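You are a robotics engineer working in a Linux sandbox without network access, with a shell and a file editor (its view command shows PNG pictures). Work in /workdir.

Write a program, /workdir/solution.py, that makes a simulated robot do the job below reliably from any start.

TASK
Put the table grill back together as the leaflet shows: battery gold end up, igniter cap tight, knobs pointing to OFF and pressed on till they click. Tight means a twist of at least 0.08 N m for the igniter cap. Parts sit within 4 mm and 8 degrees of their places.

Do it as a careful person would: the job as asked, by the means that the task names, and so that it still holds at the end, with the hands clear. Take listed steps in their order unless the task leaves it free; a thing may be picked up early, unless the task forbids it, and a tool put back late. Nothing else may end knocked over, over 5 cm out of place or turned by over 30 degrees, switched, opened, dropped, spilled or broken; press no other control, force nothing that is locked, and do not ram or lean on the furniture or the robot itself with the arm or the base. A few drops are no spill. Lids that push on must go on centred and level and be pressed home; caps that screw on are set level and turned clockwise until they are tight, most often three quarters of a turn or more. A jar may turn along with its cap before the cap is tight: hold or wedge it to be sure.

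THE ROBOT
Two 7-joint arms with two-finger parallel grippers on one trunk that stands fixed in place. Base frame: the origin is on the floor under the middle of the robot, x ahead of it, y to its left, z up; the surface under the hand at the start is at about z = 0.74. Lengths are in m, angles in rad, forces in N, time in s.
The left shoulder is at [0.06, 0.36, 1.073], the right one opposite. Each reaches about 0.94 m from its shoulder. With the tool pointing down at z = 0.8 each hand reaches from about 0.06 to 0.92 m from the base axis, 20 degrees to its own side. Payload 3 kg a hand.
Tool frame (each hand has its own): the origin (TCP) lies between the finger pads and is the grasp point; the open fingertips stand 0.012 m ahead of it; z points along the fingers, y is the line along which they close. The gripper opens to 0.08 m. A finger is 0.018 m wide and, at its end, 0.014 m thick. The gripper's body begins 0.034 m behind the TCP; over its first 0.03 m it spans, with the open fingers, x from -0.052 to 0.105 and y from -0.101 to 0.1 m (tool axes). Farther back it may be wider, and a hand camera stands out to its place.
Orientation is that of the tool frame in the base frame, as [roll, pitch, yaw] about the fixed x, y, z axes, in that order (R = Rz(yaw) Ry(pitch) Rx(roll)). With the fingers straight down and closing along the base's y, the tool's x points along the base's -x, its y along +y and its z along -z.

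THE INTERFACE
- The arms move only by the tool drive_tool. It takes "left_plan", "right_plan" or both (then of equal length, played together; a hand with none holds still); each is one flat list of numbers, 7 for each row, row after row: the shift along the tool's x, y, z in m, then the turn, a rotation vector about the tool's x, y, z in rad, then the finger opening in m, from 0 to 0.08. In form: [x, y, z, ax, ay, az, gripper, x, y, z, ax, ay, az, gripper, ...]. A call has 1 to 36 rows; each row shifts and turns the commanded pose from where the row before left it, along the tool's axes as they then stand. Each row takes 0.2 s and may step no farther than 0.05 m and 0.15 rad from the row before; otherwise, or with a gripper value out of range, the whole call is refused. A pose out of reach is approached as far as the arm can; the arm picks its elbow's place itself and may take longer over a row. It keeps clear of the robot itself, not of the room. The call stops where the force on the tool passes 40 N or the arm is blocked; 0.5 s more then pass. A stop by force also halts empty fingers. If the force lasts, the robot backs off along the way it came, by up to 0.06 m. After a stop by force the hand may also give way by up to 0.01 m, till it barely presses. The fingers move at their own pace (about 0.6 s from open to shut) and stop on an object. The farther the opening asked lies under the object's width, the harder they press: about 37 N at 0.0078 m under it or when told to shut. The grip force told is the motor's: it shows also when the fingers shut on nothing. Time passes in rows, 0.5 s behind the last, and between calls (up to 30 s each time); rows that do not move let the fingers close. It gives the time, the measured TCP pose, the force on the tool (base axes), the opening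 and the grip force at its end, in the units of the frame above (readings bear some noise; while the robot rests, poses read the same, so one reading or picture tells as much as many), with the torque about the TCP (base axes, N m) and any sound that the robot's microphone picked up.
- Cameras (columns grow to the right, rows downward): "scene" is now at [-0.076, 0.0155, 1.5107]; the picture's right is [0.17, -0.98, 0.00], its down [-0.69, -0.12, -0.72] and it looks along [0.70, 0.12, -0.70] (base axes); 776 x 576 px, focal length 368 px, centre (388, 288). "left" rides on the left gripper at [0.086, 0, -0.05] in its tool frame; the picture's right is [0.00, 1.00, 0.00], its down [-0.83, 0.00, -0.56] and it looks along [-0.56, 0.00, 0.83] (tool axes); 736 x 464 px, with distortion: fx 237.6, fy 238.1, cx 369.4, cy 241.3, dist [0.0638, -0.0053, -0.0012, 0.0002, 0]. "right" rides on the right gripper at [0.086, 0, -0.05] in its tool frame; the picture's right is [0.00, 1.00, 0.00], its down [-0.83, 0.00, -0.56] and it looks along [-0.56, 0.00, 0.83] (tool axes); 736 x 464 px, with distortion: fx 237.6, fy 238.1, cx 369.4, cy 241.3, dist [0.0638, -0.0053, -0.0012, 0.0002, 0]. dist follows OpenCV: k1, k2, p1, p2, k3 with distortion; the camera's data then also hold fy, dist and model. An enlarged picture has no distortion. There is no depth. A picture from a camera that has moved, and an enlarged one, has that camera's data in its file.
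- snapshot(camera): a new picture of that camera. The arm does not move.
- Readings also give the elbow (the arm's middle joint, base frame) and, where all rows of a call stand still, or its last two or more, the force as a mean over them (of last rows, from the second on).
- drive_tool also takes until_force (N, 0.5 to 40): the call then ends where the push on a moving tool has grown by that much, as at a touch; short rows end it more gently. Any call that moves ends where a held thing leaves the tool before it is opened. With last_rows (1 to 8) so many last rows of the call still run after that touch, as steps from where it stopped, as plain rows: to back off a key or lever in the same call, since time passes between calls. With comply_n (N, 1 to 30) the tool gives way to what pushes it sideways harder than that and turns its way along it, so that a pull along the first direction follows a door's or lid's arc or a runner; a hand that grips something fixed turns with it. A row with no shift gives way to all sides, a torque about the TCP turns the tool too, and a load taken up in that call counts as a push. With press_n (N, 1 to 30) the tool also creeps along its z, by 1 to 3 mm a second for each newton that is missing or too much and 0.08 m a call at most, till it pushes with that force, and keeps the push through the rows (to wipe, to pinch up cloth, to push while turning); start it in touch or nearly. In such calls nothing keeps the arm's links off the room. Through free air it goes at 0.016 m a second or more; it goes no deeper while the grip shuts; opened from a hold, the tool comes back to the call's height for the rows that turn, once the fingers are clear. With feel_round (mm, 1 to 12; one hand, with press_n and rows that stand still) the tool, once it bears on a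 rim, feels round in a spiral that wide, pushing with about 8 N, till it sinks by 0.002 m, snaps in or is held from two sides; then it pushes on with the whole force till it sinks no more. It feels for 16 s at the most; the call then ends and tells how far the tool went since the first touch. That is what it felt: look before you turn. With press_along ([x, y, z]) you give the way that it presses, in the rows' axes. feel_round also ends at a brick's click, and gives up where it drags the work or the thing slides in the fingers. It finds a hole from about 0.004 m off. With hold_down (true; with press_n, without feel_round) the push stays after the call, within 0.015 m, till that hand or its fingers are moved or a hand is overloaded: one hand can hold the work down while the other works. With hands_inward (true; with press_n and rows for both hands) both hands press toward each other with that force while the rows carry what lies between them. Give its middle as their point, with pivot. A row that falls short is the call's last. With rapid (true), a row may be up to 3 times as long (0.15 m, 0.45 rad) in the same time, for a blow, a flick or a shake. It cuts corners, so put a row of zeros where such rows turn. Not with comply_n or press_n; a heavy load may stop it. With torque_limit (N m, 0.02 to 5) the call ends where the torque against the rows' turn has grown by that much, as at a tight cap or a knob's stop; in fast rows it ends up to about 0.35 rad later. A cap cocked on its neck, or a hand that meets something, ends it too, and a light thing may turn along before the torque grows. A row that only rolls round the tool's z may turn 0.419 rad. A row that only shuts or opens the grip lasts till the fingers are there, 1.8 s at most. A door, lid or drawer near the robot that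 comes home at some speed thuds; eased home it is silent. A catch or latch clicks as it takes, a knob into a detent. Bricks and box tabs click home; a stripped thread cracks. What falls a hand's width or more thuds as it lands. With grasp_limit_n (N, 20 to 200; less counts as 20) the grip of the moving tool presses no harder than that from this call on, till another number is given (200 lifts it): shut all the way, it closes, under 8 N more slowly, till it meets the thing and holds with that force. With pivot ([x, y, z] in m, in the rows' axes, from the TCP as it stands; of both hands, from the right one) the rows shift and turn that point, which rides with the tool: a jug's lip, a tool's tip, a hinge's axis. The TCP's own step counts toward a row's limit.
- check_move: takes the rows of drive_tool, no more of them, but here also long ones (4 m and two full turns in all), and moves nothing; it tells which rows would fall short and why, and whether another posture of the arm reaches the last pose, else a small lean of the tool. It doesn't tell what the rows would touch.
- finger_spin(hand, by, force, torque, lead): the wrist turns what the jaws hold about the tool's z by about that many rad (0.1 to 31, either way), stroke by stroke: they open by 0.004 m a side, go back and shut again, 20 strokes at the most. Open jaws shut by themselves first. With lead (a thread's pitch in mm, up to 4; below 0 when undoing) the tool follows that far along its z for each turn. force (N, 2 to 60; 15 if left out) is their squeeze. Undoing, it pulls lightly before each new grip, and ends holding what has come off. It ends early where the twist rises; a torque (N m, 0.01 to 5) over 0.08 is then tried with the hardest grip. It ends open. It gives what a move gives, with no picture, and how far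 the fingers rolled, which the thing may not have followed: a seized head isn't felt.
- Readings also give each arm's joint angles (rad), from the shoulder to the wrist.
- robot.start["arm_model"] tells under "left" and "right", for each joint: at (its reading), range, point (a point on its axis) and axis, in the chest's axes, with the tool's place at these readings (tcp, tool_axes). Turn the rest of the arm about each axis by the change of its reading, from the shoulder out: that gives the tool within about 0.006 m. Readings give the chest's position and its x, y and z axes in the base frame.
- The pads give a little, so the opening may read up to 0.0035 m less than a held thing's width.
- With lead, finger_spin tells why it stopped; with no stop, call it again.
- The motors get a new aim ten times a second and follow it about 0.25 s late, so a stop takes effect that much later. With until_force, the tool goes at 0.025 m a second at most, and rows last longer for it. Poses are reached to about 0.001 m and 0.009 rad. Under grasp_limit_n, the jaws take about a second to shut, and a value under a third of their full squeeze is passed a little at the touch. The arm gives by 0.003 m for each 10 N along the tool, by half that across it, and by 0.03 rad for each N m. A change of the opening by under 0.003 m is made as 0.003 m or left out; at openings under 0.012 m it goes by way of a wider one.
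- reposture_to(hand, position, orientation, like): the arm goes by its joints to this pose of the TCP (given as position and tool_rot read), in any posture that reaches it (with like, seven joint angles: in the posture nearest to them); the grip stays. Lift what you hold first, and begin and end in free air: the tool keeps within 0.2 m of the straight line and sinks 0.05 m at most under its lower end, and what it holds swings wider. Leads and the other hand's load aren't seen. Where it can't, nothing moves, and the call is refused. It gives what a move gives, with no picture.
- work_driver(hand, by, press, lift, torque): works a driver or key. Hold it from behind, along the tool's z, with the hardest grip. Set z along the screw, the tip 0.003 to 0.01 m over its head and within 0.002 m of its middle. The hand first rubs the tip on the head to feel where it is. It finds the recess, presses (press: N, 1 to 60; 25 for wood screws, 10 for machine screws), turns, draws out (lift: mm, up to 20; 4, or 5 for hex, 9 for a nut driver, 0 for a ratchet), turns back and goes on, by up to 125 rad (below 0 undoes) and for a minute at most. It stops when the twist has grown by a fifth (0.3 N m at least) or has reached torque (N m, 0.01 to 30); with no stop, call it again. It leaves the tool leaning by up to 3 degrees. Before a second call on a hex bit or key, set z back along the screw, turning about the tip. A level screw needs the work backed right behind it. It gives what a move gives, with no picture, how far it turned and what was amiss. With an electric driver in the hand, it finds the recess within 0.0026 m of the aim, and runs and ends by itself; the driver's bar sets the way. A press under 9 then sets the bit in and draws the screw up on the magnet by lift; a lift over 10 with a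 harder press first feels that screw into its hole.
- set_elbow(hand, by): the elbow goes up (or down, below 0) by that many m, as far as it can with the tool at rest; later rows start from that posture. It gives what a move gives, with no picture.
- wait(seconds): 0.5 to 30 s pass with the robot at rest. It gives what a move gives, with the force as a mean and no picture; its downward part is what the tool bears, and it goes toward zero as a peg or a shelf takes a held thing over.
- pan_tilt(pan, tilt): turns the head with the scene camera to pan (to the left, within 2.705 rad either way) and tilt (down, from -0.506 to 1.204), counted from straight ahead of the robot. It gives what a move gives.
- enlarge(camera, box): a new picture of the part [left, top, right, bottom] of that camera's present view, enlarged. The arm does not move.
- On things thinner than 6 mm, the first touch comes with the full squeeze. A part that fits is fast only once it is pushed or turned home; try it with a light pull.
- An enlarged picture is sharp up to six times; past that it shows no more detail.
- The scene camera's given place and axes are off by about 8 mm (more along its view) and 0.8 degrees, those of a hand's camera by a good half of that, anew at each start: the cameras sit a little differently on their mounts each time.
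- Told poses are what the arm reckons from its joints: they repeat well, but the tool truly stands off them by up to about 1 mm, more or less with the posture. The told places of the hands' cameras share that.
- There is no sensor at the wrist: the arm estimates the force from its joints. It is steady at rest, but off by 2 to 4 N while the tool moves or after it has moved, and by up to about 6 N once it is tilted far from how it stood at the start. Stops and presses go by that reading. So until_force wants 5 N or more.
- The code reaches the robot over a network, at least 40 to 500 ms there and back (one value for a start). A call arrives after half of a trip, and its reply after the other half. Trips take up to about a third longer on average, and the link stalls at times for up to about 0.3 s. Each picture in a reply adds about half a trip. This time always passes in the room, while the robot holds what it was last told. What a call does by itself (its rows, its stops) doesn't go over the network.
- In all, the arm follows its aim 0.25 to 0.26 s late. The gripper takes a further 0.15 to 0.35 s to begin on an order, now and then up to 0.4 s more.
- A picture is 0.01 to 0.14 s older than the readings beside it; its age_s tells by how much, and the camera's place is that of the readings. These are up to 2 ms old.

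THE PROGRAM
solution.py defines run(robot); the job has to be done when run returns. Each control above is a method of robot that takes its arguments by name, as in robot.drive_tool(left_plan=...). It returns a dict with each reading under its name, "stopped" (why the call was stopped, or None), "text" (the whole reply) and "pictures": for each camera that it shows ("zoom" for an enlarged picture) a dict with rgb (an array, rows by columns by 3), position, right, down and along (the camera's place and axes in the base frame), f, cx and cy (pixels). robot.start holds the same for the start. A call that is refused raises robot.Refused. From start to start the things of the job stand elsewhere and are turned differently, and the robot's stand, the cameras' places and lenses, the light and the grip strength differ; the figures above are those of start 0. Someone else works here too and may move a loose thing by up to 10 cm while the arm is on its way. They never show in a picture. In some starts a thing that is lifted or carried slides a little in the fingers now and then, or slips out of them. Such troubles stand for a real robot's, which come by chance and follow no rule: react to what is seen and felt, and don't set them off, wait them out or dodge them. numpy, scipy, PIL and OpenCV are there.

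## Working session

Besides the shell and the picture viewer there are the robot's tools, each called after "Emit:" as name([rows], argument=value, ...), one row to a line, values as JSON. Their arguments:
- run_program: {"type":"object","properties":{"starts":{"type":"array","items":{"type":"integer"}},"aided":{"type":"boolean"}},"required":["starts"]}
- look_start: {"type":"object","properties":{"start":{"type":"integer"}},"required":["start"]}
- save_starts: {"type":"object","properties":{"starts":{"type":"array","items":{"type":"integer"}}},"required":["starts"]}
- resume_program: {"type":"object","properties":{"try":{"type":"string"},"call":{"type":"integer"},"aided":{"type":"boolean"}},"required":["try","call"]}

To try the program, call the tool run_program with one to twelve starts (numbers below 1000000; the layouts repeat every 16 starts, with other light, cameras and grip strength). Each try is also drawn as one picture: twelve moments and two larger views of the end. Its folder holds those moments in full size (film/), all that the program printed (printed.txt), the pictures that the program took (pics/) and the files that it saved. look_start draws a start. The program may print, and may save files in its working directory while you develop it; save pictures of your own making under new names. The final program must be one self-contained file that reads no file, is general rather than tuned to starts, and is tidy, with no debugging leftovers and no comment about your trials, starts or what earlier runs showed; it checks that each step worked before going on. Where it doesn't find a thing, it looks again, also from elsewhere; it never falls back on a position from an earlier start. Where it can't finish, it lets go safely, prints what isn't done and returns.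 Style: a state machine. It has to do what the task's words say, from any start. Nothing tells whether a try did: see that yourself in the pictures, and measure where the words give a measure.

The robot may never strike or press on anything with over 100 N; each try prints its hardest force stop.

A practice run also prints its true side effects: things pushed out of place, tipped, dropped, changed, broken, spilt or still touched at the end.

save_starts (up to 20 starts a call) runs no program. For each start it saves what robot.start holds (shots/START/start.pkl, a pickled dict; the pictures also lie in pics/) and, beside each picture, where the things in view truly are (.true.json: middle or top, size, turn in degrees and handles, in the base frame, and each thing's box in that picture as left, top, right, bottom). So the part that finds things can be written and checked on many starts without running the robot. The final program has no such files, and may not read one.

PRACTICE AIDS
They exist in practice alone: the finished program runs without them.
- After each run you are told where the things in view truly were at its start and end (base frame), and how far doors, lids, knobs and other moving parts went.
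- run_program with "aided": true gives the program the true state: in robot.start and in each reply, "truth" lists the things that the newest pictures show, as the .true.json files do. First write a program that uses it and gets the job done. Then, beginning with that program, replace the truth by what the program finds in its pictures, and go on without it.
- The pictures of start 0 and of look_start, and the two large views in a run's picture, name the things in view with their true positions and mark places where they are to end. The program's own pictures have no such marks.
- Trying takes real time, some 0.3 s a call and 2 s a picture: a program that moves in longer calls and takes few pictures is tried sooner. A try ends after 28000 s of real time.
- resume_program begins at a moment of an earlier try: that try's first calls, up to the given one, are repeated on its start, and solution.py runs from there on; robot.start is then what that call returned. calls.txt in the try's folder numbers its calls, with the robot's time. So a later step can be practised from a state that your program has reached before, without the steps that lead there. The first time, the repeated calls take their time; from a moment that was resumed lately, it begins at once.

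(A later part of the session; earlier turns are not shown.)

```bash
cd /workdir; cat src/25_kinds.py src/50_robot.py
```

```text
# ---------------------------------------------------------------- how the parts are held and where they go

FINGERS_DOWN = np.diag([-1.0, 1.0, -1.0])
TIP = 12.4 * MM


def tool_pose(place, heading=0.0, roll=0.0, lean=0.0):
    """Fingers down and closing along y; then leant about that line (tips forward), rolled and turned."""
    pose = frame(place)
    pose[:3, :3] = Rotation.from_euler("ZXY", [heading, roll, -lean]).as_matrix() @ FINGERS_DOWN
    return pose


@dataclass(eq=False)
class Grip:
    pose: np.ndarray  # of the tool, in the part's axes
    width: float
    opening: float
    cost: float


@dataclass(eq=False)
class Kind:
    """A sort of thing, lying a certain way up."""
    name: str
    shape: Shape
    colour: int  # by which it is spotted
    turns: int = 1  # it is the same again after this share of a full turn
    grips: list = field(default_factory=list)
    tops: list = field(default_factory=list)  # spots (mm) by which fingertips can slide it along
    entry: float = 0.0  # this far over its seat it first meets its guides
    drop: float = 0.0  # it may be let go this far over its seat
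    makeshifts: list = field(default_factory=list)  # grips for when none of the proper ones will do
    then: "Kind" = None  # if the part has tumbled: how it lies after the next turn toward upright,
    tipping: np.ndarray = None  # the pose, in the axes of that, in which it is let go,
    rest: np.ndarray = field(default_factory=frame)  # and the part's own axes

    @property
    def part(self):
        return self.then.part if self.then else self

    def likes(self, pose):
        """The poses that are as good as this one."""
        return [pose @ frame(yaw=2 * math.pi * k / self.turns) for k in range(self.turns)]


@dataclass(eq=False)
class Thing:
    kind: Kind
    pose: np.ndarray
    tries: int = 0  # to move it


def corners_of(thing):
    return apply(thing.pose, thing.kind.shape.corners)


def bodies(things):
    return [(thing.kind.shape, thing.pose) for thing in things]


def grips(width, floor, yaws=(0,), offsets=(0,), leans=range(-35, 36, 5), y=0.0, balance=0.0, cost=0.0):
    """Grips across a width (mm) with the fingers' lowest corner at the height floor, offset along the part's x."""
    made = []
    for yaw, offset, lean, gap in itertools.product(yaws, offsets, leans, (6, 3.5)):
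        sine = math.sin(lean * DEG)
        tips = frame([offset * MM, y * MM, 0], yaw * DEG) @ tool_pose(
            [8 * sine * MM, 0, (floor + 9 * abs(sine)) * MM], lean=lean * DEG)
        made.append(Grip(tips @ frame([0, 0, -TIP]), width * MM, max(width + 2 * gap, 13) * MM,
                         cost + (lean / 30) ** 2 + ((offset - balance) / 45) ** 2 + 0.4 * (gap < 6)))
    return made


def rolled(upright, height, angle):
    """The same grips, also rolled both ways round a tube that lies along x at that height (mm)."""
    axis = frame([0, 0, height * MM])
    return [Grip(axis @ frame(roll=roll) @ inv(axis) @ grip.pose, grip.width, grip.opening, grip.cost + abs(roll))
            for grip in upright for roll in (0, angle * DEG, -angle * DEG)]


def tumbled(then, up, short, turns, proper, makeshifts=()):
    """The kind of a part that lies with its direction up on top.

    A turn that raises the side +x makes it lie as then; it falls the last degrees (short) by itself.
    """
    up, next_up = unit(np.array(up, float)), then.rest[2, :3]
    across, rest = unit(np.cross(up, next_up)), np.eye(4)
    rest[:3, :3] = np.cross(across, up), across, up
    corners = apply(rest, then.part.shape.corners)
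    rest[:3, 3] = -corners.min(0) - np.ptp(corners, axis=0) * [0.5, 0.5, 0]
    shape, tipping = then.part.shape.moved(rest), then.rest @ inv(rest) @ frame(pitch=short * DEG)
    tipping[2, 3] -= apply(tipping, shape.corners)[:, 2].min()
    tops = [(0, 0, shape.high[2] / MM)] if shape.high[2] < 0.05 else []
    return Kind(then.name, shape, then.colour, turns, proper, tops, 0, 0, makeshifts, then, tipping, rest)


def turning_grips(width, floor, *offsets, y=0.0):
    return grips(width, floor, (0, 180), offsets, range(-55, 56, 5), y, offsets[0])


GRILL = Kind("grill", GRILL_SHAPE, STEEL, makeshifts=grips(22, 62, offsets=(PANEL_X,)))
LEAFLET = Kind("leaflet", LEAFLET_SHAPE, STEEL)
HOLDER = Kind("battery holder", HOLDER_SHAPE, WOOD, 4)
CUP = Kind("grease cup", CUP_SHAPE, STEEL, 2, grips(35.8, 8, offsets=range(-30, 31, 10)), [(0, 0, 1)],
           4 * MM, 12 * MM, rolled(grips(41, 12, offsets=(-38, -30, 30, 38)), 15, 12))
BURNER = Kind("burner", BURNER_SHAPE, GOLD, 1,
              rolled(grips(17.9, 6.5, (0, 180), range(-42, 29, 14), balance=-10), 11, 8), [(-10, 0, 20)],
              23 * MM, 19 * MM, grips(19.4, 6, (0, 180), (-66,)))
TRAY = Kind("tray", TRAY_SHAPE, BLUE, 2, grips(49.8, 2, offsets=range(-60, 61, 15)),
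            [(k * POCKET, 0, 4) for k in (-1.5, -0.5, 0.5, 1.5)], 8 * MM, 6 * MM)
BRIQUETTE = Kind("briquette", BRIQUETTE_SHAPE, BEIGE, 2,
                 grips(40.9, 7, offsets=(-8, 0, 8)) + grips(33.1, 7, (90,), cost=0.5), [(0, 0, 23.5)],
                 8 * MM, 4.5 * MM,
                 [grip for yaw in range(0, 180, 10)
                  for grip in grips(np.abs(frame(yaw=yaw * DEG)[0, :2]) @ (40.9, 33.1), 7, (yaw,), cost=0.5)])
GRATE = Kind("grate", GRATE_SHAPE, STEEL, 1, grips(5.2, 17, (0, 180), range(-24, 25, 12), y=-48.6),
             [(0, 14, 7.1), (55, 14, 7.1), (-55, 14, 7.1)], 10 * MM, 2 * MM)
BATTERY = Kind("battery", BATTERY_SHAPE, GREEN, 24, grips(14, 37), [], 39 * MM, 15 * MM)
CAP = Kind("igniter cap", CAP_SHAPE, BLACK, 24, grips(30.9, 13), [], 11 * MM)
KNOB = Kind("knob", KNOB_SHAPE, BLACK, 1, grips(11, 13, (0, 180)), [(0, 0, 27.2)], 10 * MM, 0,
            grips(34, 2.5, range(0, 360, 15), cost=0.5))
RAKE_GRIPS = [grip for grip in grips(5.2, 17, (0, 180), (-24, 24), range(-50, 51, 5), y=-48.6)
              if grip.pose[0, 2] * np.sign(grip.pose[0, 3]) < -0.2]
BURNER_ON_END = tumbled(BURNER, (1, 0, 0), 0, 1, turning_grips(17.9, 116, 5))
BRIQUETTE_ON_SIDE = tumbled(BRIQUETTE, (1, 0, 0), 15, 1, turning_grips(40.9, 11, 5), grips(23.5, 10, (90, 270)))
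CAP_ON_SIDE = tumbled(CAP, (1, 0, 0), 10, 1, turning_grips(30.9, 4, 3), grips(32, 4, (90, 270)))
TUMBLED = [
    BURNER_ON_END, BRIQUETTE_ON_SIDE, CAP_ON_SIDE,
    *(tumbled(BURNER_ON_END, up, 0, 1, turning_grips(17.9, 2, 25, 45, y=-0.8 * up[1]),
              grips(17.9, 3, (0, 180), (-40, -10), y=-0.8 * up[1])) for up in ((0, 1, 0), (0, -1, 0), (0, 0, -1))),
    tumbled(BRIQUETTE, (0, 1, 0), 15, 1, turning_grips(33.1, 14, 5), grips(23.5, 14, (90, 270))),
    tumbled(BRIQUETTE_ON_SIDE, (0, 0, -1), 5, 2, turning_grips(40.9, 5, 7), grips(33.1, 7, (90,))),
    tumbled(CAP_ON_SIDE, (0, 0, -1), 10, 24, turning_grips(30.9, 10, 1)),
    tumbled(BATTERY, (1, 0, 0), 0, 1, turning_grips(14, 1.5, 14),
            grips(14, 3, (0, 180), range(-24, 25, 12)) + grips(50.7, 2, (90, 270))),
    *(tumbled(KNOB, (0, side * 0.785, -0.62), 43, 1, turning_grips(34, 7, 2), grips(34, 7, (90, 270)))
      for side in (1, -1))]


@dataclass(eq=False)
class Seat:
    kind: Kind
    pose: np.ndarray  # in the axes of the grill, or of the part on the seat that it lies in
    within: "Seat" = None
    thing: Thing = None


def leaflet_seats():
    """Every part's place, in the order of the leaflet's steps."""
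    def seat(kind, x, y, z, yaw=0.0, within=None):
        return Seat(kind, frame(np.array([x, y, z]) * MM, yaw), within)

    trays = [seat(TRAY, BAY_X, y, 54.8) for y in (BAY_Y, -BAY_Y)]
    return [seat(CUP, BAY_X, 0, 28), seat(BURNER, BAY_X, BAY_Y, 31), seat(BURNER, BAY_X, -BAY_Y, 31), *trays,
            *[seat(BRIQUETTE, (k - 1.5) * POCKET, 0, 4, within=tray) for tray in trays for k in range(4)],
            seat(GRATE, BAY_X, BAY_Y, 87.8, math.pi), seat(GRATE, BAY_X, -BAY_Y, 87.8),
            seat(BATTERY, PANEL_X, 0, 33.5), seat(CAP, PANEL_X, 0, 60),
            seat(KNOB, PANEL_X, STEM_Y, 61.5), seat(KNOB, PANEL_X, -STEM_Y, 61.5)]


# ---------------------------------------------------------------- the robot

PLAIN_POSTURE = [-0.8, 0.2, 0.0, 1.7, 0.0, 1.25, -0.8]  # of a parked arm, elbow up


class Trouble(Exception):
    """A step has not gone as it should."""


class Link:
    """The robot's controls, and its newest readings."""

    def __init__(self, robot):
        self.robot, self.readings = robot, robot.start

    def call(self, control, **arguments):
        try:
            reply = getattr(self.robot, control)(**arguments)
        except self.robot.Refused as refusal:
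            raise Trouble(f"{control} was refused: {refusal}") from None
        if "left_position" in reply:
            self.readings = reply
        return reply


class Camera:
    """mount is the step from where the robot says that the camera is to where it truly is."""

    def __init__(self, link, name, carrier=frame):
        self.link, self.name, self.carrier, self.mount = link, name, carrier, np.eye(4)
        self.lens = link.robot.start["pictures"][name]
        self.bracket = inv(carrier()) @ camera_pose(self.lens)

    def look(self, points, margin=0.0):
        """An enlarged picture of some points, with a margin (m) round them."""
        size = np.array(np.shape(self.lens["rgb"])[1::-1])
        local = apply(inv(self.carrier() @ self.bracket @ self.mount), points)
        rays = np.vstack([(local[:, :2] + shift) / np.maximum(local[:, 2:], 0.02) for shift in (margin, -margin)])
        spread = 1 + self.lens.get("dist", [0])[0] * (rays ** 2).sum(1, keepdims=True)
        pixels = np.clip(self.lens["f"] * rays * spread + [self.lens["cx"], self.lens["cy"]], 0, size)
        half = size / 2 * max(*np.ptp(pixels, axis=0) / size, 0.2)
        middle = np.clip((pixels.min(0) + pixels.max(0)) / 2, half, size - half)
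        reply = self.link.call("enlarge", camera=self.name, box=[round(v) for v in (*middle - half, *middle + half)])
        return View(reply["pictures"]["zoom"], self.mount)


class Hand:
    """drift is the step from where the robot says that the tool is to where its camera last showed it to be."""

    def __init__(self, link, name):
        self.link, self.name, self.opening, self.drift = link, name, 0.08, np.zeros(3)
        self.camera = Camera(link, name, lambda: self.pose)
        self.home = tool_pose([0.5, 0.8 * SIDES[name], 1.12])

    def reading(self, what):
        return self.link.readings[f"{self.name}_{what}"]

    @property
    def pose(self):
        return frame(self.reading("position") + self.drift, *self.reading("tool_rot")[::-1])

    @property
    def width(self):
        return self.reading("gripper_width")

    @property
    def holds(self):
        return self.opening == 0 and self.width > 1.5 * MM

    @property
    def twisted(self):
        return abs(self.reading("joint angles")[2]) > 1.3

    @property
    def body(self):
        return hand_shape(round(self.width / MM)), self.pose

    def look(self, points, margin=0.0):
        self.link.call("wait", seconds=0.5)
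        view = self.camera.look(points, margin)
        view.hand, view.pose, view.blockers = self, shifted(view.pose, *self.drift), [self.body]
        return view

    def correct(self, view, error):
        """Notes that the hand, and so its newest view, truly stand off by so much."""
        self.drift = self.drift + error
        view.pose, view.blockers = shifted(view.pose, *error), [self.body]

    def raise_elbow(self):
        """Keeps the elbow from sagging sideways, off the table and where the arm knows its pose best."""
        axis = unit(wrist(self.name, self.pose[None])[0] - shoulder(self.name))
        swing = np.cross(axis, self.reading("elbow") - shoulder(self.name))
        sag = np.linalg.norm(swing) - swing @ unit(np.cross(axis, [0, 0, 1]))
        if sag > 0.3 * np.linalg.norm(swing):
            self.link.call("set_elbow", hand=self.name, by=float(sag))

    def drive(self, rows, **options):
        """Plays rows, in as many calls as they need. Returns whether they ran to their end."""
        for first in range(0, len(rows), 36):
            plan = {f"{self.name}_plan": [float(value) for row in rows[first:first + 36] for value in row]}
            if self.link.call("drive_tool", **plan, **options)["stopped"]:
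                return False
        return True

    def move(self, *poses, step=0.04, turn=0.14, opening=None, **options):
        """Goes straight from pose to pose. A new opening holds from the first of them on."""
        here, rows = self.pose, []
        for pose in poses:
            twist = twist_of(inv(here) @ pose)
            count = max(1, math.ceil(max(np.divide(apart(here, pose), (step, turn)))))
            rows += [[*twist_of(inv(nudge(twist * k / count)) @ nudge(twist * (k + 1) / count)), self.opening]
                     for k in range(count)]
            here, self.opening = pose, self.opening if opening is None else opening
        return self.drive(rows, **options)

    def stay(self, rows=1, **options):
        return self.drive([[0] * 6 + [self.opening]] * rows, **options)

    def set_jaws(self, opening, **options):
        self.opening = min(opening, 0.08)
        self.stay(**options)

    def pressing(self, force):
        return {"press_n": force, "press_along": [float(value) for value in -self.pose[2, :3]]}

    def press(self, force, **options):
        """Pushes straight down. Returns whether that made something click."""
        self.stay(10, **self.pressing(force), **options)
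        return any(sound in self.link.readings["text"].partition("heard:")[2] for sound in ("snap", "click"))

    def lift(self, height, step=0.015):
        return self.move(shifted(self.pose, z=height), step=step)

    def sink(self, target, *stages):
        """Moves over a pose and comes down by way of some heights above it, but stops at a touch."""
        ahead = [shifted(target, z=max(self.pose[2, 3] - target[2, 3], stages[0]))]
        for height in stages:
            if not self.move(*ahead, shifted(target, z=height), step=(5 if ahead else 2) * MM, until_force=8):
                return False
            ahead = []
        return True

    def park(self, relief):
        """Goes out of the scene camera's view, and back into the arm's plain posture."""
        if apart(self.pose, self.home)[0] > 0.03:
            self.travel(self.home, relief)
        self.drift = np.zeros(3)
        if abs(self.reading("joint angles")[2]) > 0.35 and apart(self.pose, self.home)[0] < 0.03:
            self.link.call("reposture_to", hand=self.name, position=self.home[:3, 3].tolist(),
                           orientation=[math.pi, 0.0, math.pi], like=PLAIN_POSTURE)

    def travel(self, target, relief, opening=None, load=None):
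        """Goes to a pose through free air. Returns whether it got there."""
        if not load:
            self.raise_elbow()
        poses = route(self.name, self.pose, target, max(self.width, opening or 0), relief, load)
        self.move(*poses, opening=opening)
        distance, angle = apart(self.pose, target)
        return distance < 0.012 and angle < 0.05
```

```bash
cd /workdir; cat src/35_finder.py; cat dev/hooks.py dev/x_chaos.py dev/rl.py dev/build.py
```

```text
# ---------------------------------------------------------------- spotting things by their colours

# Logarithms of red / green, green / blue and green, less those of the table: the mean and the spread.
HUES = np.array([[[0.00, 0.00, -0.05], [0.08, 0.05, 0.45]],  # TABLE
                 [[-0.42, -0.13, 0.45], [0.08, 0.05, 0.42]],  # STEEL
                 [[-0.36, -0.01, 0.60], [0.07, 0.04, 0.35]],  # BEIGE
                 [[-0.60, -0.35, -0.45], [0.12, 0.07, 0.35]],  # BLUE
                 [[-0.33, -0.14, -0.85], [0.16, 0.06, 0.30]],  # BLACK
                 [[-0.05, 0.78, -0.10], [0.22, 0.20, 0.50]],  # GOLD
                 [[0.57, -0.07, -0.40], [0.18, 0.08, 0.35]],  # RED
                 [[-0.85, 0.22, -0.30], [0.20, 0.10, 0.35]],  # GREEN
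                 [[-0.17, 0.22, 0.00], [0.08, 0.06, 0.35]]], np.float32)  # WOOD
# How a thing may lie: flat on the table, or else leaning on something or on top of it
FLAT = [frame()]
PROPPED = [frame([0, 0, 0.02])] + [frame(**{axis: angle}) for axis in ("pitch", "roll") for angle in (0.5, -0.5)]


def hues_of(rgb):
    tone = np.log(rgb.astype(np.float32) + 12)
    return np.dstack([tone[..., 0] - tone[..., 1], tone[..., 1] - tone[..., 2], tone[..., 1]])


def table_outline(view):
    """The corners of the table's top, or None: an oblong of its size, redder just inside than just outside."""
    cell, rim, middle = 0.005, 4, view.ground(view.size / 2, TABLE_Z)[0]
    redness = hues_of(view.rgb) @ [1, -0.7, 0]
    redness = np.float32(np.maximum(redness, np.percentile(redness, 35)))
    top = np.pad(np.ones(np.rint(2 * TABLE_SHAPE.high[:2] / cell).astype(int) + [5, 0], np.float32), rim)
    band = top - cv2.blur(top, (2 * rim + 1,) * 2, borderType=cv2.BORDER_CONSTANT)
    grid, guesses = np.mgrid[-0.7:0.9:cell, -1.1:1.1:cell, :1][..., 0].transpose(1, 2, 0), []
    for yaw in np.arange(-25, 26) * DEG:
        places = apply(frame(middle, yaw), grid)
        plan = cv2.remap(redness, np.float32(view.project(places)), None, cv2.INTER_LINEAR,
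                         borderMode=cv2.BORDER_REPLICATE)
        _, score, _, (column, row) = cv2.minMaxLoc(cv2.filter2D(plan, -1, band))
        guesses.append((score, frame(places[row, column] + [0.012, 0, 0], yaw)))
    pose = max(guesses, key=lambda guess: guess[0])[1]
    support = fit([view], TABLE_SHAPE, pose, [0.02, 0.02, 0.02, 0, 0, 0.02], [0, 0, 0, 0.02, 0.02, 0])[1]
    LOG.append(f"table {support:.2f}")  #DEV
    return np.float32(apply(pose, TABLE_SHAPE.corners[4:])[:, :2]) if support > 0.5 else None


class Chart:
    """A reduced copy of a view, with the odds of each colour at each pixel, and the unexplained part of the table."""

    def __init__(self, view, outline, zoom=0.5):
        self.view, self.zoom = view, zoom
        hues = hues_of(cv2.resize(view.rgb, None, fx=zoom, fy=zoom, interpolation=cv2.INTER_AREA))
        places = self.ground(np.indices(hues.shape[:2])[::-1].reshape(2, -1).T, TABLE_Z)[:, :2]
        shares = (places - outline[0]) @ inv(outline[[1, 3]] - outline[0])
        self.open = np.float32((np.abs(shares - 0.5) < 0.5).all(1).reshape(hues.shape[:2]))
        samples = hues[self.open >= self.open.max()]
        redness = samples[:, 0] - samples[:, 1]
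        hues -= np.median(samples[redness > np.percentile(redness, 85) - 0.15], axis=0)
        odds = np.array([(1 + (((hues - mean) / spread) ** 2).sum(2) / 6) ** -5 for mean, spread in HUES])
        self.odds = odds / (odds.sum(0) + 2e-5)

    def project(self, points):
        return (self.view.project(points) + 0.5) * self.zoom - 0.5

    def ground(self, pixels, z):
        return self.view.ground((np.asarray(pixels) + 0.5) / self.zoom - 0.5, z)

    def paint(self, canvas, shape, pose, corner=(0, 0)):
        def ahead(points):
            return (points - eye) @ along > 0.01

        along, eye = (inv(pose) @ self.view.pose)[:3, 2:].T
        for solid in sorted(shape.solids, key=lambda solid: -np.linalg.norm(solid.middle - eye) - solid.radius):
            points = solid.corners if ahead(solid.corners).all() else solid.surface(8 * MM)[0]
            pixels = np.clip(self.project(apply(pose, points[ahead(points)])) - corner, -9999, 9999)
            if len(pixels):
                cv2.fillConvexPoly(canvas, cv2.convexHull(np.int32(8 * pixels)), solid.colour, shift=3)
        return canvas

    def cover(self, shape, pose):
        """Marks the pixels of a known thing as explained."""
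        drawn = self.paint(np.zeros(self.open.shape, np.uint8), shape, pose)
        self.open[cv2.dilate(drawn, None, iterations=2) > 0] = 0

    def match(self, shape, pose, reach):
        """Shifts a pose by up to reach (m) to where the colours agree best. Returns it with its score."""
        middle = apply(pose, shape.middle)
        scale = self.view.scale(middle) * self.zoom
        rim, reach = max(2, round(4 * MM * scale)), round(reach * scale)
        pixels = self.project(apply(pose, shape.corners))
        low, high = np.floor(pixels.min(0)).astype(int) - rim, np.ceil(pixels.max(0)).astype(int) + rim
        if (high - low > 2 * self.view.size * self.zoom).any():
            return pose, 0.0
        drawn = self.paint(np.zeros((high - low)[::-1], np.uint8), shape, pose, low)
        halo = (cv2.dilate(drawn, None, iterations=rim) > 0) & (drawn == 0)

        def under(layer, mask):
            window = cv2.warpAffine(layer * self.open, np.c_[np.eye(2), reach - low], tuple(high - low + 2 * reach))
            return cv2.matchTemplate(window, mask.astype(np.float32), cv2.TM_CCORR)

        def mean(layer, mask):
            return under(layer, mask) / (0.9 * under(1, mask) + 0.1 * mask.sum() + 1e-3)

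        colours, areas = np.unique(drawn[drawn > 0], return_counts=True)
        scores = sum(share * mean(0.6 * self.odds[colour] + 0.4 * (1 - self.odds[TABLE]), drawn == colour)
                     for colour, share in zip(colours, np.sqrt(areas) / np.sqrt(areas).sum()))
        scores -= 0.7 * mean(0.6 * self.odds[colours[areas.argmax()]] + 0.4 * (1 - self.odds[TABLE]), halo)
        _, score, _, shift = cv2.minMaxLoc(scores)
        return shifted(pose, *self.ground(self.project(middle) + shift - reach, middle[2])[0] - middle), score


def within(outline, place):
    """How far a place lies inside a polygon."""
    return cv2.pointPolygonTest(outline, (float(place[0]), float(place[1])), True)


def identify(chart, kind, pixel, blockers, spans, props):
    """The best pose of a kind whose spotting colour shows at a pixel: its worth, the pose, and its edges' support."""
    points, _, colours = kind.shape.surface(6 * MM)
    mark = points[colours == kind.colour]
    reach = 0.3 * np.ptp(mark, axis=0).max() + 5 * MM
    step = min(0.35, 14 * MM / np.ptp(points, axis=0).max()) if kind.shape.high[2] < 0.08 else 0.2
    sweep, trials = 2 * math.pi / kind.turns, []
    for yaw, prop in itertools.product(np.linspace(0, sweep, math.ceil(sweep / step), endpoint=False), props):
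        floor = TABLE_Z + HOLDER_FLOOR * (kind is BATTERY) - min((points @ prop[2, :3]).min(), 0)
        pose = frame([0, 0, floor], yaw) @ prop
        anchor = apply(pose, mark.mean(0))
        trials.append(chart.match(kind.shape, shifted(pose, *chart.ground(pixel, anchor[2])[0] - anchor), reach))
    trials.sort(key=lambda trial: -trial[1])
    if trials[0][1] < 0.3:
        return 0.0, None, 0.0

    def refined(guess, wide):
        view, tilt = chart.view, 0.25 * (props is PROPPED)
        shifts = np.multiply(spans, [wide, wide, 2.5 if tilt else 1])
        pose, support = fit([view], kind.shape, guess, [*shifts, tilt, tilt, step * (kind.turns <= 4)],
                            blockers=blockers)
        looks = chart.match(kind.shape, pose, 0)[1] + 0.3 * hole_vote(view, kind, pose, blockers)
        if not tilt:
            pose = frame(view.ground(view.project(pose[:3, 3]), guess[2, 3])[0], yaw_of(pose))
        return 0.7 * looks + support - 0.6 * tilt, pose, support

    results = [refined(pose, 1) for pose, score in trials[:3 + len(props)] if score > trials[0][1] - 0.12]
    best = max(results, key=lambda result: result[0])[1]
    results += [refined(best @ frame(yaw=yaw), 2) for yaw in ((0, math.pi) if kind.turns == 1 else (0,))]
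    return max(results, key=lambda result: result[0])


def spot(chart, wanted, known, spans=(0.006, 0.006, 0)):
    """Finds things of the wanted kinds (a list with repeats) among the unexplained pixels of a chart.

    Only a hand's camera is near enough to make out parts that have tumbled.
    """
    found, wanted, view = [], list(wanted), chart.view
    scale = view.scale(view.ground(view.size / 2, TABLE_Z)[0]) * chart.zoom
    for colour in (GREEN, GOLD, BLUE, WOOD, BEIGE, BLACK, STEEL):
        beds = {GOLD: (GRATE, TRAY), BLUE: (GRATE,)}.get(colour, ())  # a part that has fallen on these still stands out
        for shape, pose in bodies(thing for thing in known if thing.kind not in beds) + view.blockers:
            if colour != GREEN:
                chart.cover(shape, pose)
        untried = np.ones_like(chart.open)
        for _ in range(len(wanted) + 6):
            kinds = [kind for kind in dict.fromkeys(wanted + TUMBLED * bool(view.hand))
                     if kind.part in wanted and (kind.colour == colour or kind is BRIQUETTE and colour == STEEL)]
            if not kinds:
                break
            size = min(min((kind.shape.high - kind.shape.low)[:2]) for kind in kinds) * scale
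            density = cv2.GaussianBlur(chart.odds[colour] * chart.open, (0, 0), 0.3 * size) * untried
            _, peak, _, pixel = cv2.minMaxLoc(density)
            if peak < (0.2 if view.hand else 0.12):
                break
            results = []
            for props in (FLAT, PROPPED) if view.hand else (FLAT,):
                results += [(*identify(chart, kind, pixel, bodies(known + found), spans, props), kind) for kind in kinds]
                worth, pose, support, kind = max(results, key=lambda result: result[0])
                if worth > 1.22:
                    break
            LOG.append((NAME(kind), round(peak, 2), round(worth, 2), round(support, 2), pose is not None and pose[:3, 3].round(3).tolist() + [round(tilt_of(pose) / DEG)], *([" ".join(f"{NAME(r[3])[-2:]}:{r[0]:.2f}/{r[2]:.2f}" for r in sorted(results, key=lambda r: -r[0])[:3])] if view.hand else [])))  #DEV
            if worth < 1.02 or support < 0.6:
                cv2.circle(untried, pixel, round(0.6 * size), 0, -1)
                continue
            chart.cover(kind.shape, pose)
            if view.inside(view.project(apply(pose, kind.shape.points))).mean() > 0.9:
                found.append(Thing(kind, pose))
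                found[-1].log = LOG[-1] if view.hand else LOG.pop()  #DEV
                wanted.remove(kind.part)
    return found
def NAME(k): return k.name + ("" if not k.then else " " + "-+"[int(k.rest[2, :3].sum() > 0)] + "xyz"[np.abs(k.rest[2, :3]).argmax()])  #DEV
ALL = [GRILL, LEAFLET, HOLDER, CUP, BURNER, TRAY, BRIQUETTE, GRATE, BATTERY, CAP, KNOB] + TUMBLED  #DEV
LOG=[]  #DEV


# ---- DEV hooks
import pickle, time, os, traceback, copy
np.set_printoptions(precision=1, suppress=True, linewidth=220)
_L = open("log.txt", "w"); _FITS = []; _CALLS = []; _TRUTH = {}; _STATES = []; _N = dict(pic=0, call=0)
def note(*a): print(*a, file=_L, flush=True)
_SH = {id(k.shape): NAME(k) for k in ALL}
_K = {NAME(k): k for k in ALL}
def _sn(shape): return _SH.get(id(shape)) or round(2e3 * abs(shape.solids[1].corners[:, 1]).min())
_fit = fit
def fit(views, shape, pose, spans, slack=np.zeros(6), blockers=(), pivot=None):
    p, s = _fit(views, shape, pose, spans, slack, blockers, pivot)
    if traceback.extract_stack(limit=2)[0].name != "refined":
        pv = frame(apply(pose, shape.middle)) if pivot is None else pivot
        t = twist_of(inv(pv) @ p @ inv(pose) @ pv)
        note(f"   fit{len(_FITS)} pic{'+'.join(str(v.number) for v in views)} {_sn(shape)} s={s:.2f} mm", t[:3] * 1e3, "deg", t[3:] / DEG)
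        _FITS.append(dict(pic=views[-1].number, views=[(v.number, inv(v.told) @ v.pose, [(_sn(a), b) for a, b in v.blockers]) for v in views], shape=_sn(shape), guess=pose, spans=spans, slack=slack, pivot=pivot, blockers=[(_sn(a), b) for a, b in blockers], pose=p, support=s))
    return p, s
_look = Camera.look
def _look2(self, *a, **k):
    v = _look(self, *a, **k); _N["pic"] += 1; v.number = _N["pic"]; return v
Camera.look = _look2
_call = Link.call
_T0 = time.time()
def _call2(self, control, **k):
    if time.process_time() > 900 or _N["call"] > 1300 or time.time() - _T0 > 4000: raise RuntimeError(f"watchdog {time.process_time():.0f} {time.time() - _T0:.0f}")
    r = _call(self, control, **k); _N["call"] += 1
    if "left_position" in r: _CALLS.append((_N["call"], control, {a: b for a, b in r.items() if a not in ("pictures", "truth", "text")}))
    if control == "enlarge" and "truth" in r: _TRUTH[_N["pic"] + 1] = r["truth"]
    if control not in ("enlarge",):
        h = k.get("hand") or ("left" if "left_plan" in k else "right")
        extra = [l for l in r["text"].split("\n") if not l.startswith(("left_", "right_", "time", "chest", "head", "truth"))]
        extra = [l for l in extra if l.strip()]
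        opts = {a: b for a, b in k.items() if not a.endswith("plan") and a not in ("press_along", "position", "orientation", "like")}
        if control != "wait": note(f"  c{_N['call']} t{r['time']:.0f} {h[0]} {len(k.get(h + '_plan', [])) // 7 or control} {opts or ''} z={(r[h + '_position'][2] - .74) * 1e3:.1f} w={r[h + '_gripper_width'] * 1e3:.1f} F", np.array(r[h + "_force"]), f"e{r[h + '_elbow'][2]:.2f} j3={r[h + '_joint angles'][2]:.1f}", r["stopped"] or "", " | ".join(extra)[:400])
        elif "heard" in r["text"]: note("  wait", extra)
    return r
Link.call = _call2
_move = Hand.move
def _move2(self, *poses, **k):
    ok = _move(self, *poses, **k); e = (self.pose - poses[-1])[:3, 3] * 1e3; a = Rotation.from_matrix(self.pose[:3, :3] @ poses[-1][:3, :3].T).as_rotvec() * 1e3
    note("     err", e, a.round()); return ok
Hand.move = _move2
def _show(m):
    def d(st):
        T = st.pose @ m.grip.pose; h, r, l = Rotation.from_matrix(T[:3, :3] @ FINGERS_DOWN).as_euler("ZXY", degrees=True); return f"({T[0,3]:.3f},{T[1,3]:.3f} h{h:.0f} c{st.cost:.1f})"
    h, r, l = Rotation.from_matrix(m.grip.pose[:3, :3] @ FINGERS_DOWN).as_euler("ZXY", degrees=True)
    return f"{NAME(m.thing.kind)} {m.hand[0]} w{m.grip.width*1e3:.0f} l{-l:.0f} r{r:.0f} x{m.grip.pose[0,3]*1e3:.0f} {d(m.pick)}->{d(m.place)} up{m.place.rise*1e3:.0f} {'' if m.place.seat else 'RAKE' if m.place.raked else 'TURN' if m.place.turned else 'RELAY'}"
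def _snap(job):
    b = job.bench
    return dict(call=_N["call"], pic=_N["pic"], things=[(NAME(t.kind), t.pose) for t in b.things], seats=[b.things.index(s.thing) if s.thing else None for s in b.seats], outline=b.outline,
                mounts={c.name: c.mount for c in [job.scene] + [h.camera for h in job.hands.values()]}, openings={n: h.opening for n, h in job.hands.items()})
def _wrap(name):
    f = getattr(Assembly, name)
    @functools.wraps(f)
    def g(self):
        t0 = time.process_time(); m0 = self.move; note(f"{name.upper()} after call {_N['call']}")
        if name == "choose": _STATES.append(_snap(self))
        try: return f(self)
        except Trouble as t: note("  TROUBLE", t); raise
        finally:
            if name == "choose" and self.move is not m0: note("  MOVE", _show(self.move), f"cpu {time.process_time() - t0:.0f}")
            if name in ("check_seat", "review"): note("  HOME", LOG, "drift", self.hand.drift * 1e3); LOG.clear()
            if name in ("survey", "search"): note("  missing", [k.name for k in self.bench.missing()], [l for l in LOG if not isinstance(l, str) and l[2] > 0.8], f"cpu {time.process_time() - t0:.0f}"); LOG.clear()
    setattr(Assembly, name, g)
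for _n, _f in list(vars(Assembly).items()):
    if callable(_f) and _f.__code__.co_argcount == 1 and _n not in ("run", "bumped", "park", "chart_table") and not _n.startswith("_"): _wrap(_n)
RESUME = None
PATIENCE = AFTER = None
def run(robot):
    if RESUME:
        st = dict(robot.wait(seconds=0.5)); st["pictures"] = {c: robot.snapshot(camera=c)["pictures"][c] for c in ("scene", "left", "right")}; robot.start = st
    job = Assembly(robot)
    job.scene_log = LOG
    if PATIENCE: job.patience = PATIENCE
    if RESUME:
        s = pickle.loads(RESUME); b = job.bench; b.things = [Thing(_K[n], p) for n, p in s["things"]]; b.grill = b.things[0]; b.outline = s["outline"]; job.uncalibrated = []; _N["call"] = s["call"]
        for seat, i in zip(b.seats, s["seats"]): seat.thing = None if i is None else b.things[i]
        job.scene.mount = s["mounts"]["scene"]
        for n, h in job.hands.items(): h.camera.mount, h.opening = s["mounts"][n], s["openings"][n]
        job.find_grill = job.choose
    try:
        job.run()
        g = job.bench.grill.pose
        job.scene.look(corners_of(job.bench.grill), 0.02); job.scene.look(apply(g, [[-0.086, 0.09, 0.07], [-0.086, -0.09, 0.07], [-0.2, 0, 0]]), 0.01)
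        if AFTER: AFTER(job)
    except Exception: traceback.print_exc(file=_L); _L.flush(); raise
    finally:
        _STATES.append(_snap(job)); pickle.dump(dict(truth=_TRUTH, fits=_FITS, calls=_CALLS, states=_STATES), open("dev.pkl", "wb"))

import random
_choose = Assembly.choose
def _chaos(self):
    if getattr(self, "tumbled", False): return None if STOP and not self.bench.candidates(None) else _choose(self)
    self.tumbled = True; b = self.bench; rnd = random.Random(int(b.grill.pose[0, 3] * 1e6)); left = dict(WHAT)
    for thing in sorted(b.loose(), key=lambda t: t.pose[0, 3]):
        if left.get(thing.kind.name, 0) <= 0: continue
        picks = stands(Relief(without(b.things, thing)), thing.kind, thing.pose, thing.kind.grips)
        if cheapest(picks) > 2.5 or thing.pose[0, 3] < 0.63: continue
        key = min(picks, key=lambda k: picks[k].cost + k[1].cost); self.move = Move(thing, *key, picks[key], picks[key]); self.hand, self.thing = self.hands[key[0]], thing; thing.pose = picks[key].pose
        try:
            if self.approach() != self.grasp: continue
            self.grasp(); h = self.hand; p = shifted(h.pose, z=0.03); a = rnd.uniform(0.6, 1.0)
            sg = 1 if p[0, 0] < 0 else -1
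            q = p @ (frame(roll=rnd.choice([-1, 1]) * 0.85) if thing.kind in (BURNER, KNOB) else frame(pitch=-a * sg))
            h.move(p, q); h.set_jaws(key[1].width + 0.03); h.lift(0.03); h.move(shifted(p, z=0.02)); h.look([thing.pose[:3, 3]], 0.09); note("DROPPED", thing.kind.name, "pic", _N["pic"])
            self.held = None; b.lost.insert(0, thing); left[thing.kind.name] -= 1
        except Trouble as t: note("skip", t); self.held = None
    return self.survey
_chaos.__name__ = "choose"; Assembly.choose = _chaos
WHAT = {"briquette": 2, "igniter cap": 1, "knob": 1, "battery": 1, "burner": 1}
STOP = True
if STOP: Bench.candidates = lambda self, kind: [[t] for k in TUMBLED for t in self.loose() if t.kind is k]
exec(open('/workdir/dev/lib.py').read())
KINDS={NAME(k):k for k in ALL}
def SH(n): return KINDS[n].shape if n in KINDS else hand_shape(n)
class Run:
    def __init__(s,name):
        s.d=glob.glob(f'/workdir/runs/{name}')[0]; s.name=s.d.split('/')[-1]; x=pickle.load(open(s.d+'/dev.pkl','rb')); s.fits=x['fits']; s.states=x['states']; s.pics=sorted(glob.glob(s.d+'/pics/*zoom.png'),key=lambda f:int(f.split('/')[-1].split('_')[0]))
    def view(s,n,mount=np.eye(4)): return load(s.pics[n-1],mount)
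    def case(s,i):
        f=s.fits[i]; vs=[]
        for n,m,bl in f.get('views') or [(f['pic'],f['mount'],[])]:
            vs.append(s.view(n,m)); vs[-1].blockers=[(SH(a),b) for a,b in bl]
        return vs,SH(f['shape']),f,[(SH(a),b) for a,b in f['blockers']]
    def refit(s,i,**k):
        v,sh,f,bl=s.case(i); f={**f,**k}; return fit(v,sh,f['guess'],f['spans'],f['slack'],bl,f['pivot'])
    def draw(s,i,pose=None,crop=True):
        v,sh,f,bl=s.case(i); return overlay(v[-1],sh,f['pose'] if pose is None else pose,bl,crop=crop,gain=1.2)
def load_state(R,i):
    s=R.states[i]; return [Thing(KINDS[k],p) for k,p in s['things']],s['outline']
def gs(g):
    h, r, l = Rotation.from_matrix(g.pose[:3, :3] @ FINGERS_DOWN).as_euler("ZXY", degrees=True); return f"h{h:.0f} l{-l:.0f} x{g.pose[0,3]*1e3:.0f} o{g.opening*1e3:.0f} c{g.cost:.1f}"
def show(m):
    if not m: return str(m)
    def d(st):
        T = st.pose @ m.grip.pose; h, r, l = Rotation.from_matrix(T[:3, :3] @ FINGERS_DOWN).as_euler("ZXY", degrees=True); return f"({T[0,3]:.3f},{T[1,3]:.3f} h{h:.0f} c{st.cost:.1f})"
    return f"{NAME(m.thing.kind)} {m.hand[0]} {gs(m.grip)} {d(m.pick)}->{d(m.place)} {'SEAT' if m.place.seat else 'RAKE' if m.place.raked else 'TURN' if m.place.turned else 'RELAY'}"
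"""build.py [final] | [resume RUN CALL] [-p N] [-x extra.py]"""
import sys,glob,pickle,re
a=sys.argv[1:]
s=''.join(open(f).read() for f in sorted(glob.glob('/workdir/src/*.py')))
if 'final' in a:
    s=''.join(l for l in s.splitlines(True) if not l.rstrip().endswith('#DEV'))
    s=re.sub(r'\n{4,}','\n\n\n',s); s=re.sub(r'\n+(# -{20})',r'\n\n\n\1',s).rstrip()+'\n'
else:
    s+=open('/workdir/dev/hooks.py').read()
    if 'resume' in a:
        i=a.index('resume'); st=[x for x in pickle.load(open(glob.glob(f'/workdir/runs/{a[i+1]}*/dev.pkl')[0],'rb'))['states'] if x['call']==int(a[i+2])][0]
        s+=f'RESUME = {pickle.dumps(st)!r}\n'
    if '-p' in a: s+=f'PATIENCE = {a[a.index("-p")+1]}\n'
    if '-x' in a: s+=open(a[a.index('-x')+1]).read()
compile(s,'solution.py','exec'); open('/workdir/solution.py','w').write(s); print(len(s.splitlines()),'lines')
```

```bash
cd /workdir; cat dev/t_sur.py dev/t_tum.py dev/lib.py dev/lg.py dev/sf.py dev/ed.py; ls /tmp/*.py | head -30
```

```text
"""replays the first survey of runs"""
exec(open('/workdir/dev/rl.py').read())
import re
from multiprocessing import Pool
def one(d):
    R=Run(d[5:]); L=open(R.d+'/log.txt').read(); st=R.states[0]
    m=re.search(r'SURVEY after call.*?fit\d+ pic(\d+)',L,re.S); ref=[Thing(KINDS[n],p) for n,p in st['things']]
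    b=Bench(); b.grill=ref[0]; b.things=[t for t in ref if t.kind in(GRILL,LEAFLET)]; LOG.clear()
    o=table_outline(R.view(int(m[1])+1,st['mounts']['scene']))
    for n in range(int(m[1])+2,st['pic']+1): b.things+=spot(Chart(R.view(n,st['mounts']['scene']),o),b.missing(),b.things)
    odd=[(t.kind.name,t.pose[:2,3].round(3).tolist()) for t in b.things if min([apart(l,r.pose)[0]+.03*apart(l,r.pose)[1] for r in ref if r.kind is t.kind for l in t.kind.likes(t.pose)],default=1)>.008]
    return d[5:].replace('_start',':')+' '+' '.join(map(str,[*[t.log[1:4] for t in b.things if t.kind is BATTERY],*['MISS '+k.name for k in b.missing()],*odd]))
with Pool(2) as p: print(' | '.join(p.map(one,[d for g in sys.argv[1:] for d in sorted(glob.glob('runs/'+g))])))
"""spot on the chaos close-ups"""
exec(open('/workdir/dev/rl.py').read())
import re
ims=[];names=[]
for r in sys.argv[1:]:
    r,_,sel=r.partition(':'); sel=dict((x+'=').split('=')[:2] for x in sel.split(',') if x)
    R=Run(r); L=open(R.d+'/log.txt').read(); st=R.states[-1]; calls=pickle.load(open(R.d+'/dev.pkl','rb'))['calls']
    for m in re.finditer(r'c(\d+) t\d+ (\w) [^\n]*\n[^\n]*\nDROPPED (.*) pic (\d+)',L):
        if sel and m[4] not in sel: continue
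        h={'l':'left','r':'right'}[m[2]]; k=KINDS[sel.get(m[4]) or m[3]]; v=R.view(int(m[4]),st['mounts'][h]); v.hand=h
        c=[c for c in calls if c[0]==int(m[1])][0][2]; v.blockers=[(hand_shape(round(c[h+'_gripper_width']/MM)),frame(c[h+'_position'],*c[h+'_tool_rot'][::-1]))]
        mid=v.ground(v.size/2,.75)[0]
        things=[Thing(KINDS[n],p) for n,p in st['things']]
        known=[t for t in things if t.kind is not k]
        LOG.clear(); t0=time.time(); found=spot(Chart(v),[k]*(4 if k is BRIQUETTE else 2 if k in(BURNER,KNOB) else 1),known,st['outline'],(.008,.008,.002))
        print(r[-2:],m[4],f'{time.time()-t0:.0f}s',*[f'\n    {l[4]} {l[5]}' for l in LOG if l[2]>.8 and (k is not BRIQUETTE or l[0]!='briquette' or l[3]<.7)])
        im=np.ascontiguousarray(v.rgb[...,::-1])
        for t in found:
            for p in v.project(apply(t.pose,Trace(v,t.kind.shape,t.pose).points)): cv2.circle(im,tuple(np.int32(p+.5)),1,(0,255,255) if t.kind.then else (0,255,0),-1)
        if not found or any(t.kind.then for t in found): ims.append(im[::-1,::-1]); names.append(f'{r[-2:]}:{m[4]} '+','.join(NAME(t.kind)[-2:] for t in found))
sheet(ims,'/workdir/pics/t.png',4,440,277,rot=False,names=names)
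import os; os.environ['OMP_NUM_THREADS']='1'
exec(open('/workdir/dev/shapefit.py').read())
for f in sorted(glob.glob('/workdir/src/*.py')): exec(compile(open(f).read(),f,'exec'))
import time
NAMES={'table grill':GRILL,'grease cup':CUP,'burner tube':BURNER,'briquette tray':TRAY,'cooking grate':GRATE,'ceramic briquette':BRIQUETTE}
def truths(T): return [Thing(NAMES[t['name']],frame(t['centre'][:2]+[.74],(t['yaw']+90)*DEG)) for t in T if t['name'] in NAMES]
"""lg.py RUN [from_call to_call]: short digest, or the full log between two calls"""
import sys,re,glob
for d in sorted(glob.glob(f'/workdir/runs/{sys.argv[1]}')):
    L=[re.sub(r' *(\| )?\w+ joints allow a turn about the tool.s z of: \[.*?\]','',l.rstrip()).replace("{'until_force': 8}",'uf').replace('. ','.0 ') for l in open(d+'/log.txt')]
    L=[re.sub(r' +',' ',l).replace('[ ','[').replace('-0.0','0').replace('0.0','0') for l in L]
    if len(sys.argv)>2:
        a,b=map(int,sys.argv[2:4]); c=0; o=''
        for l in L:
            m=re.match(r' c(\d+) ',l) or re.search(r'after call (\d+)',l)
            if m: c=int(m[1])
            if a<=c<=b: o+=(l if l.startswith(' err') else '\n'+l[:330])
        print(o)
    else:
        print('==',d); o=''; st=''; n=0
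        for l in L:
            m=re.match(r'([A-Z_]+) after call (\d+)',l)
            if m: st=m[1]; c=m[2]; n=0
            elif l.startswith(' MOVE'): o+=f'\n{c} '+re.sub(r'\(.*\)','',l[6:]).replace('briquette','briq')
            elif l.startswith(' fit') and not st.startswith('CALIB'):
                n+=1; m=re.search(r's=(\S+) mm \[(.*?)\] deg \[(.*?)\]',l); v=[float(x) for x in (m[2]+' '+m[3]).split()]
                if st=='APPROACH' and n>1: continue
                o+=f' |{st[:2]} {m[1][1:] if m[1][0]=="0" else m[1]}'+''.join(f' {k}{x:g}' for k,x in zip('xyzRPY',v) if abs(x)>=(3 if st=='APPROACH' else 1))
            elif l.startswith(' TROUBLE') or ('heard' in l and 'snap' not in l) or ('stopped' in l and 'twist' not in l) or 'Error' in l: o+='\n   !'+l[:200]
        print(o)
"""sf.py RUN:fit,fit,pPIC ... : draws fits (p = plain picture)"""
exec(open('/workdir/dev/rl.py').read())
ims=[];names=[]
for a in sys.argv[1:]:
    r,l=a.split(':'); R=Run(r)
    for i in l.split(','):
        im=R.view(int(i[1:])).rgb[...,::-1] if i[0]=='p' else R.draw(int(i),crop=False)
        ims.append(im[::-1,::-1] if im.shape[1]==736 else im); names.append(r+':'+i)
sheet(ims,'/workdir/pics/t.png',3 if len(ims)>4 else 2,*((520,330) if len(ims)>4 else (736,464)),rot=False,names=names)
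def sub(f,a,b,n=1):
    s=open(f).read(); assert a in s,(f,a); open(f,'w').write(s.replace(a,b,n))
def cut(f,a,b,new):
    """replace from the start of a up to (not including) b"""
    s=open(f).read(); i=s.index(a); j=s.index(b,i+1) if b else len(s); open(f,'w').write(s[:i]+new+s[j:])
/tmp/a.py
/tmp/b.py
/tmp/d13.py
/tmp/d13b.py
/tmp/e.py
/tmp/p.py
/tmp/x.py
```

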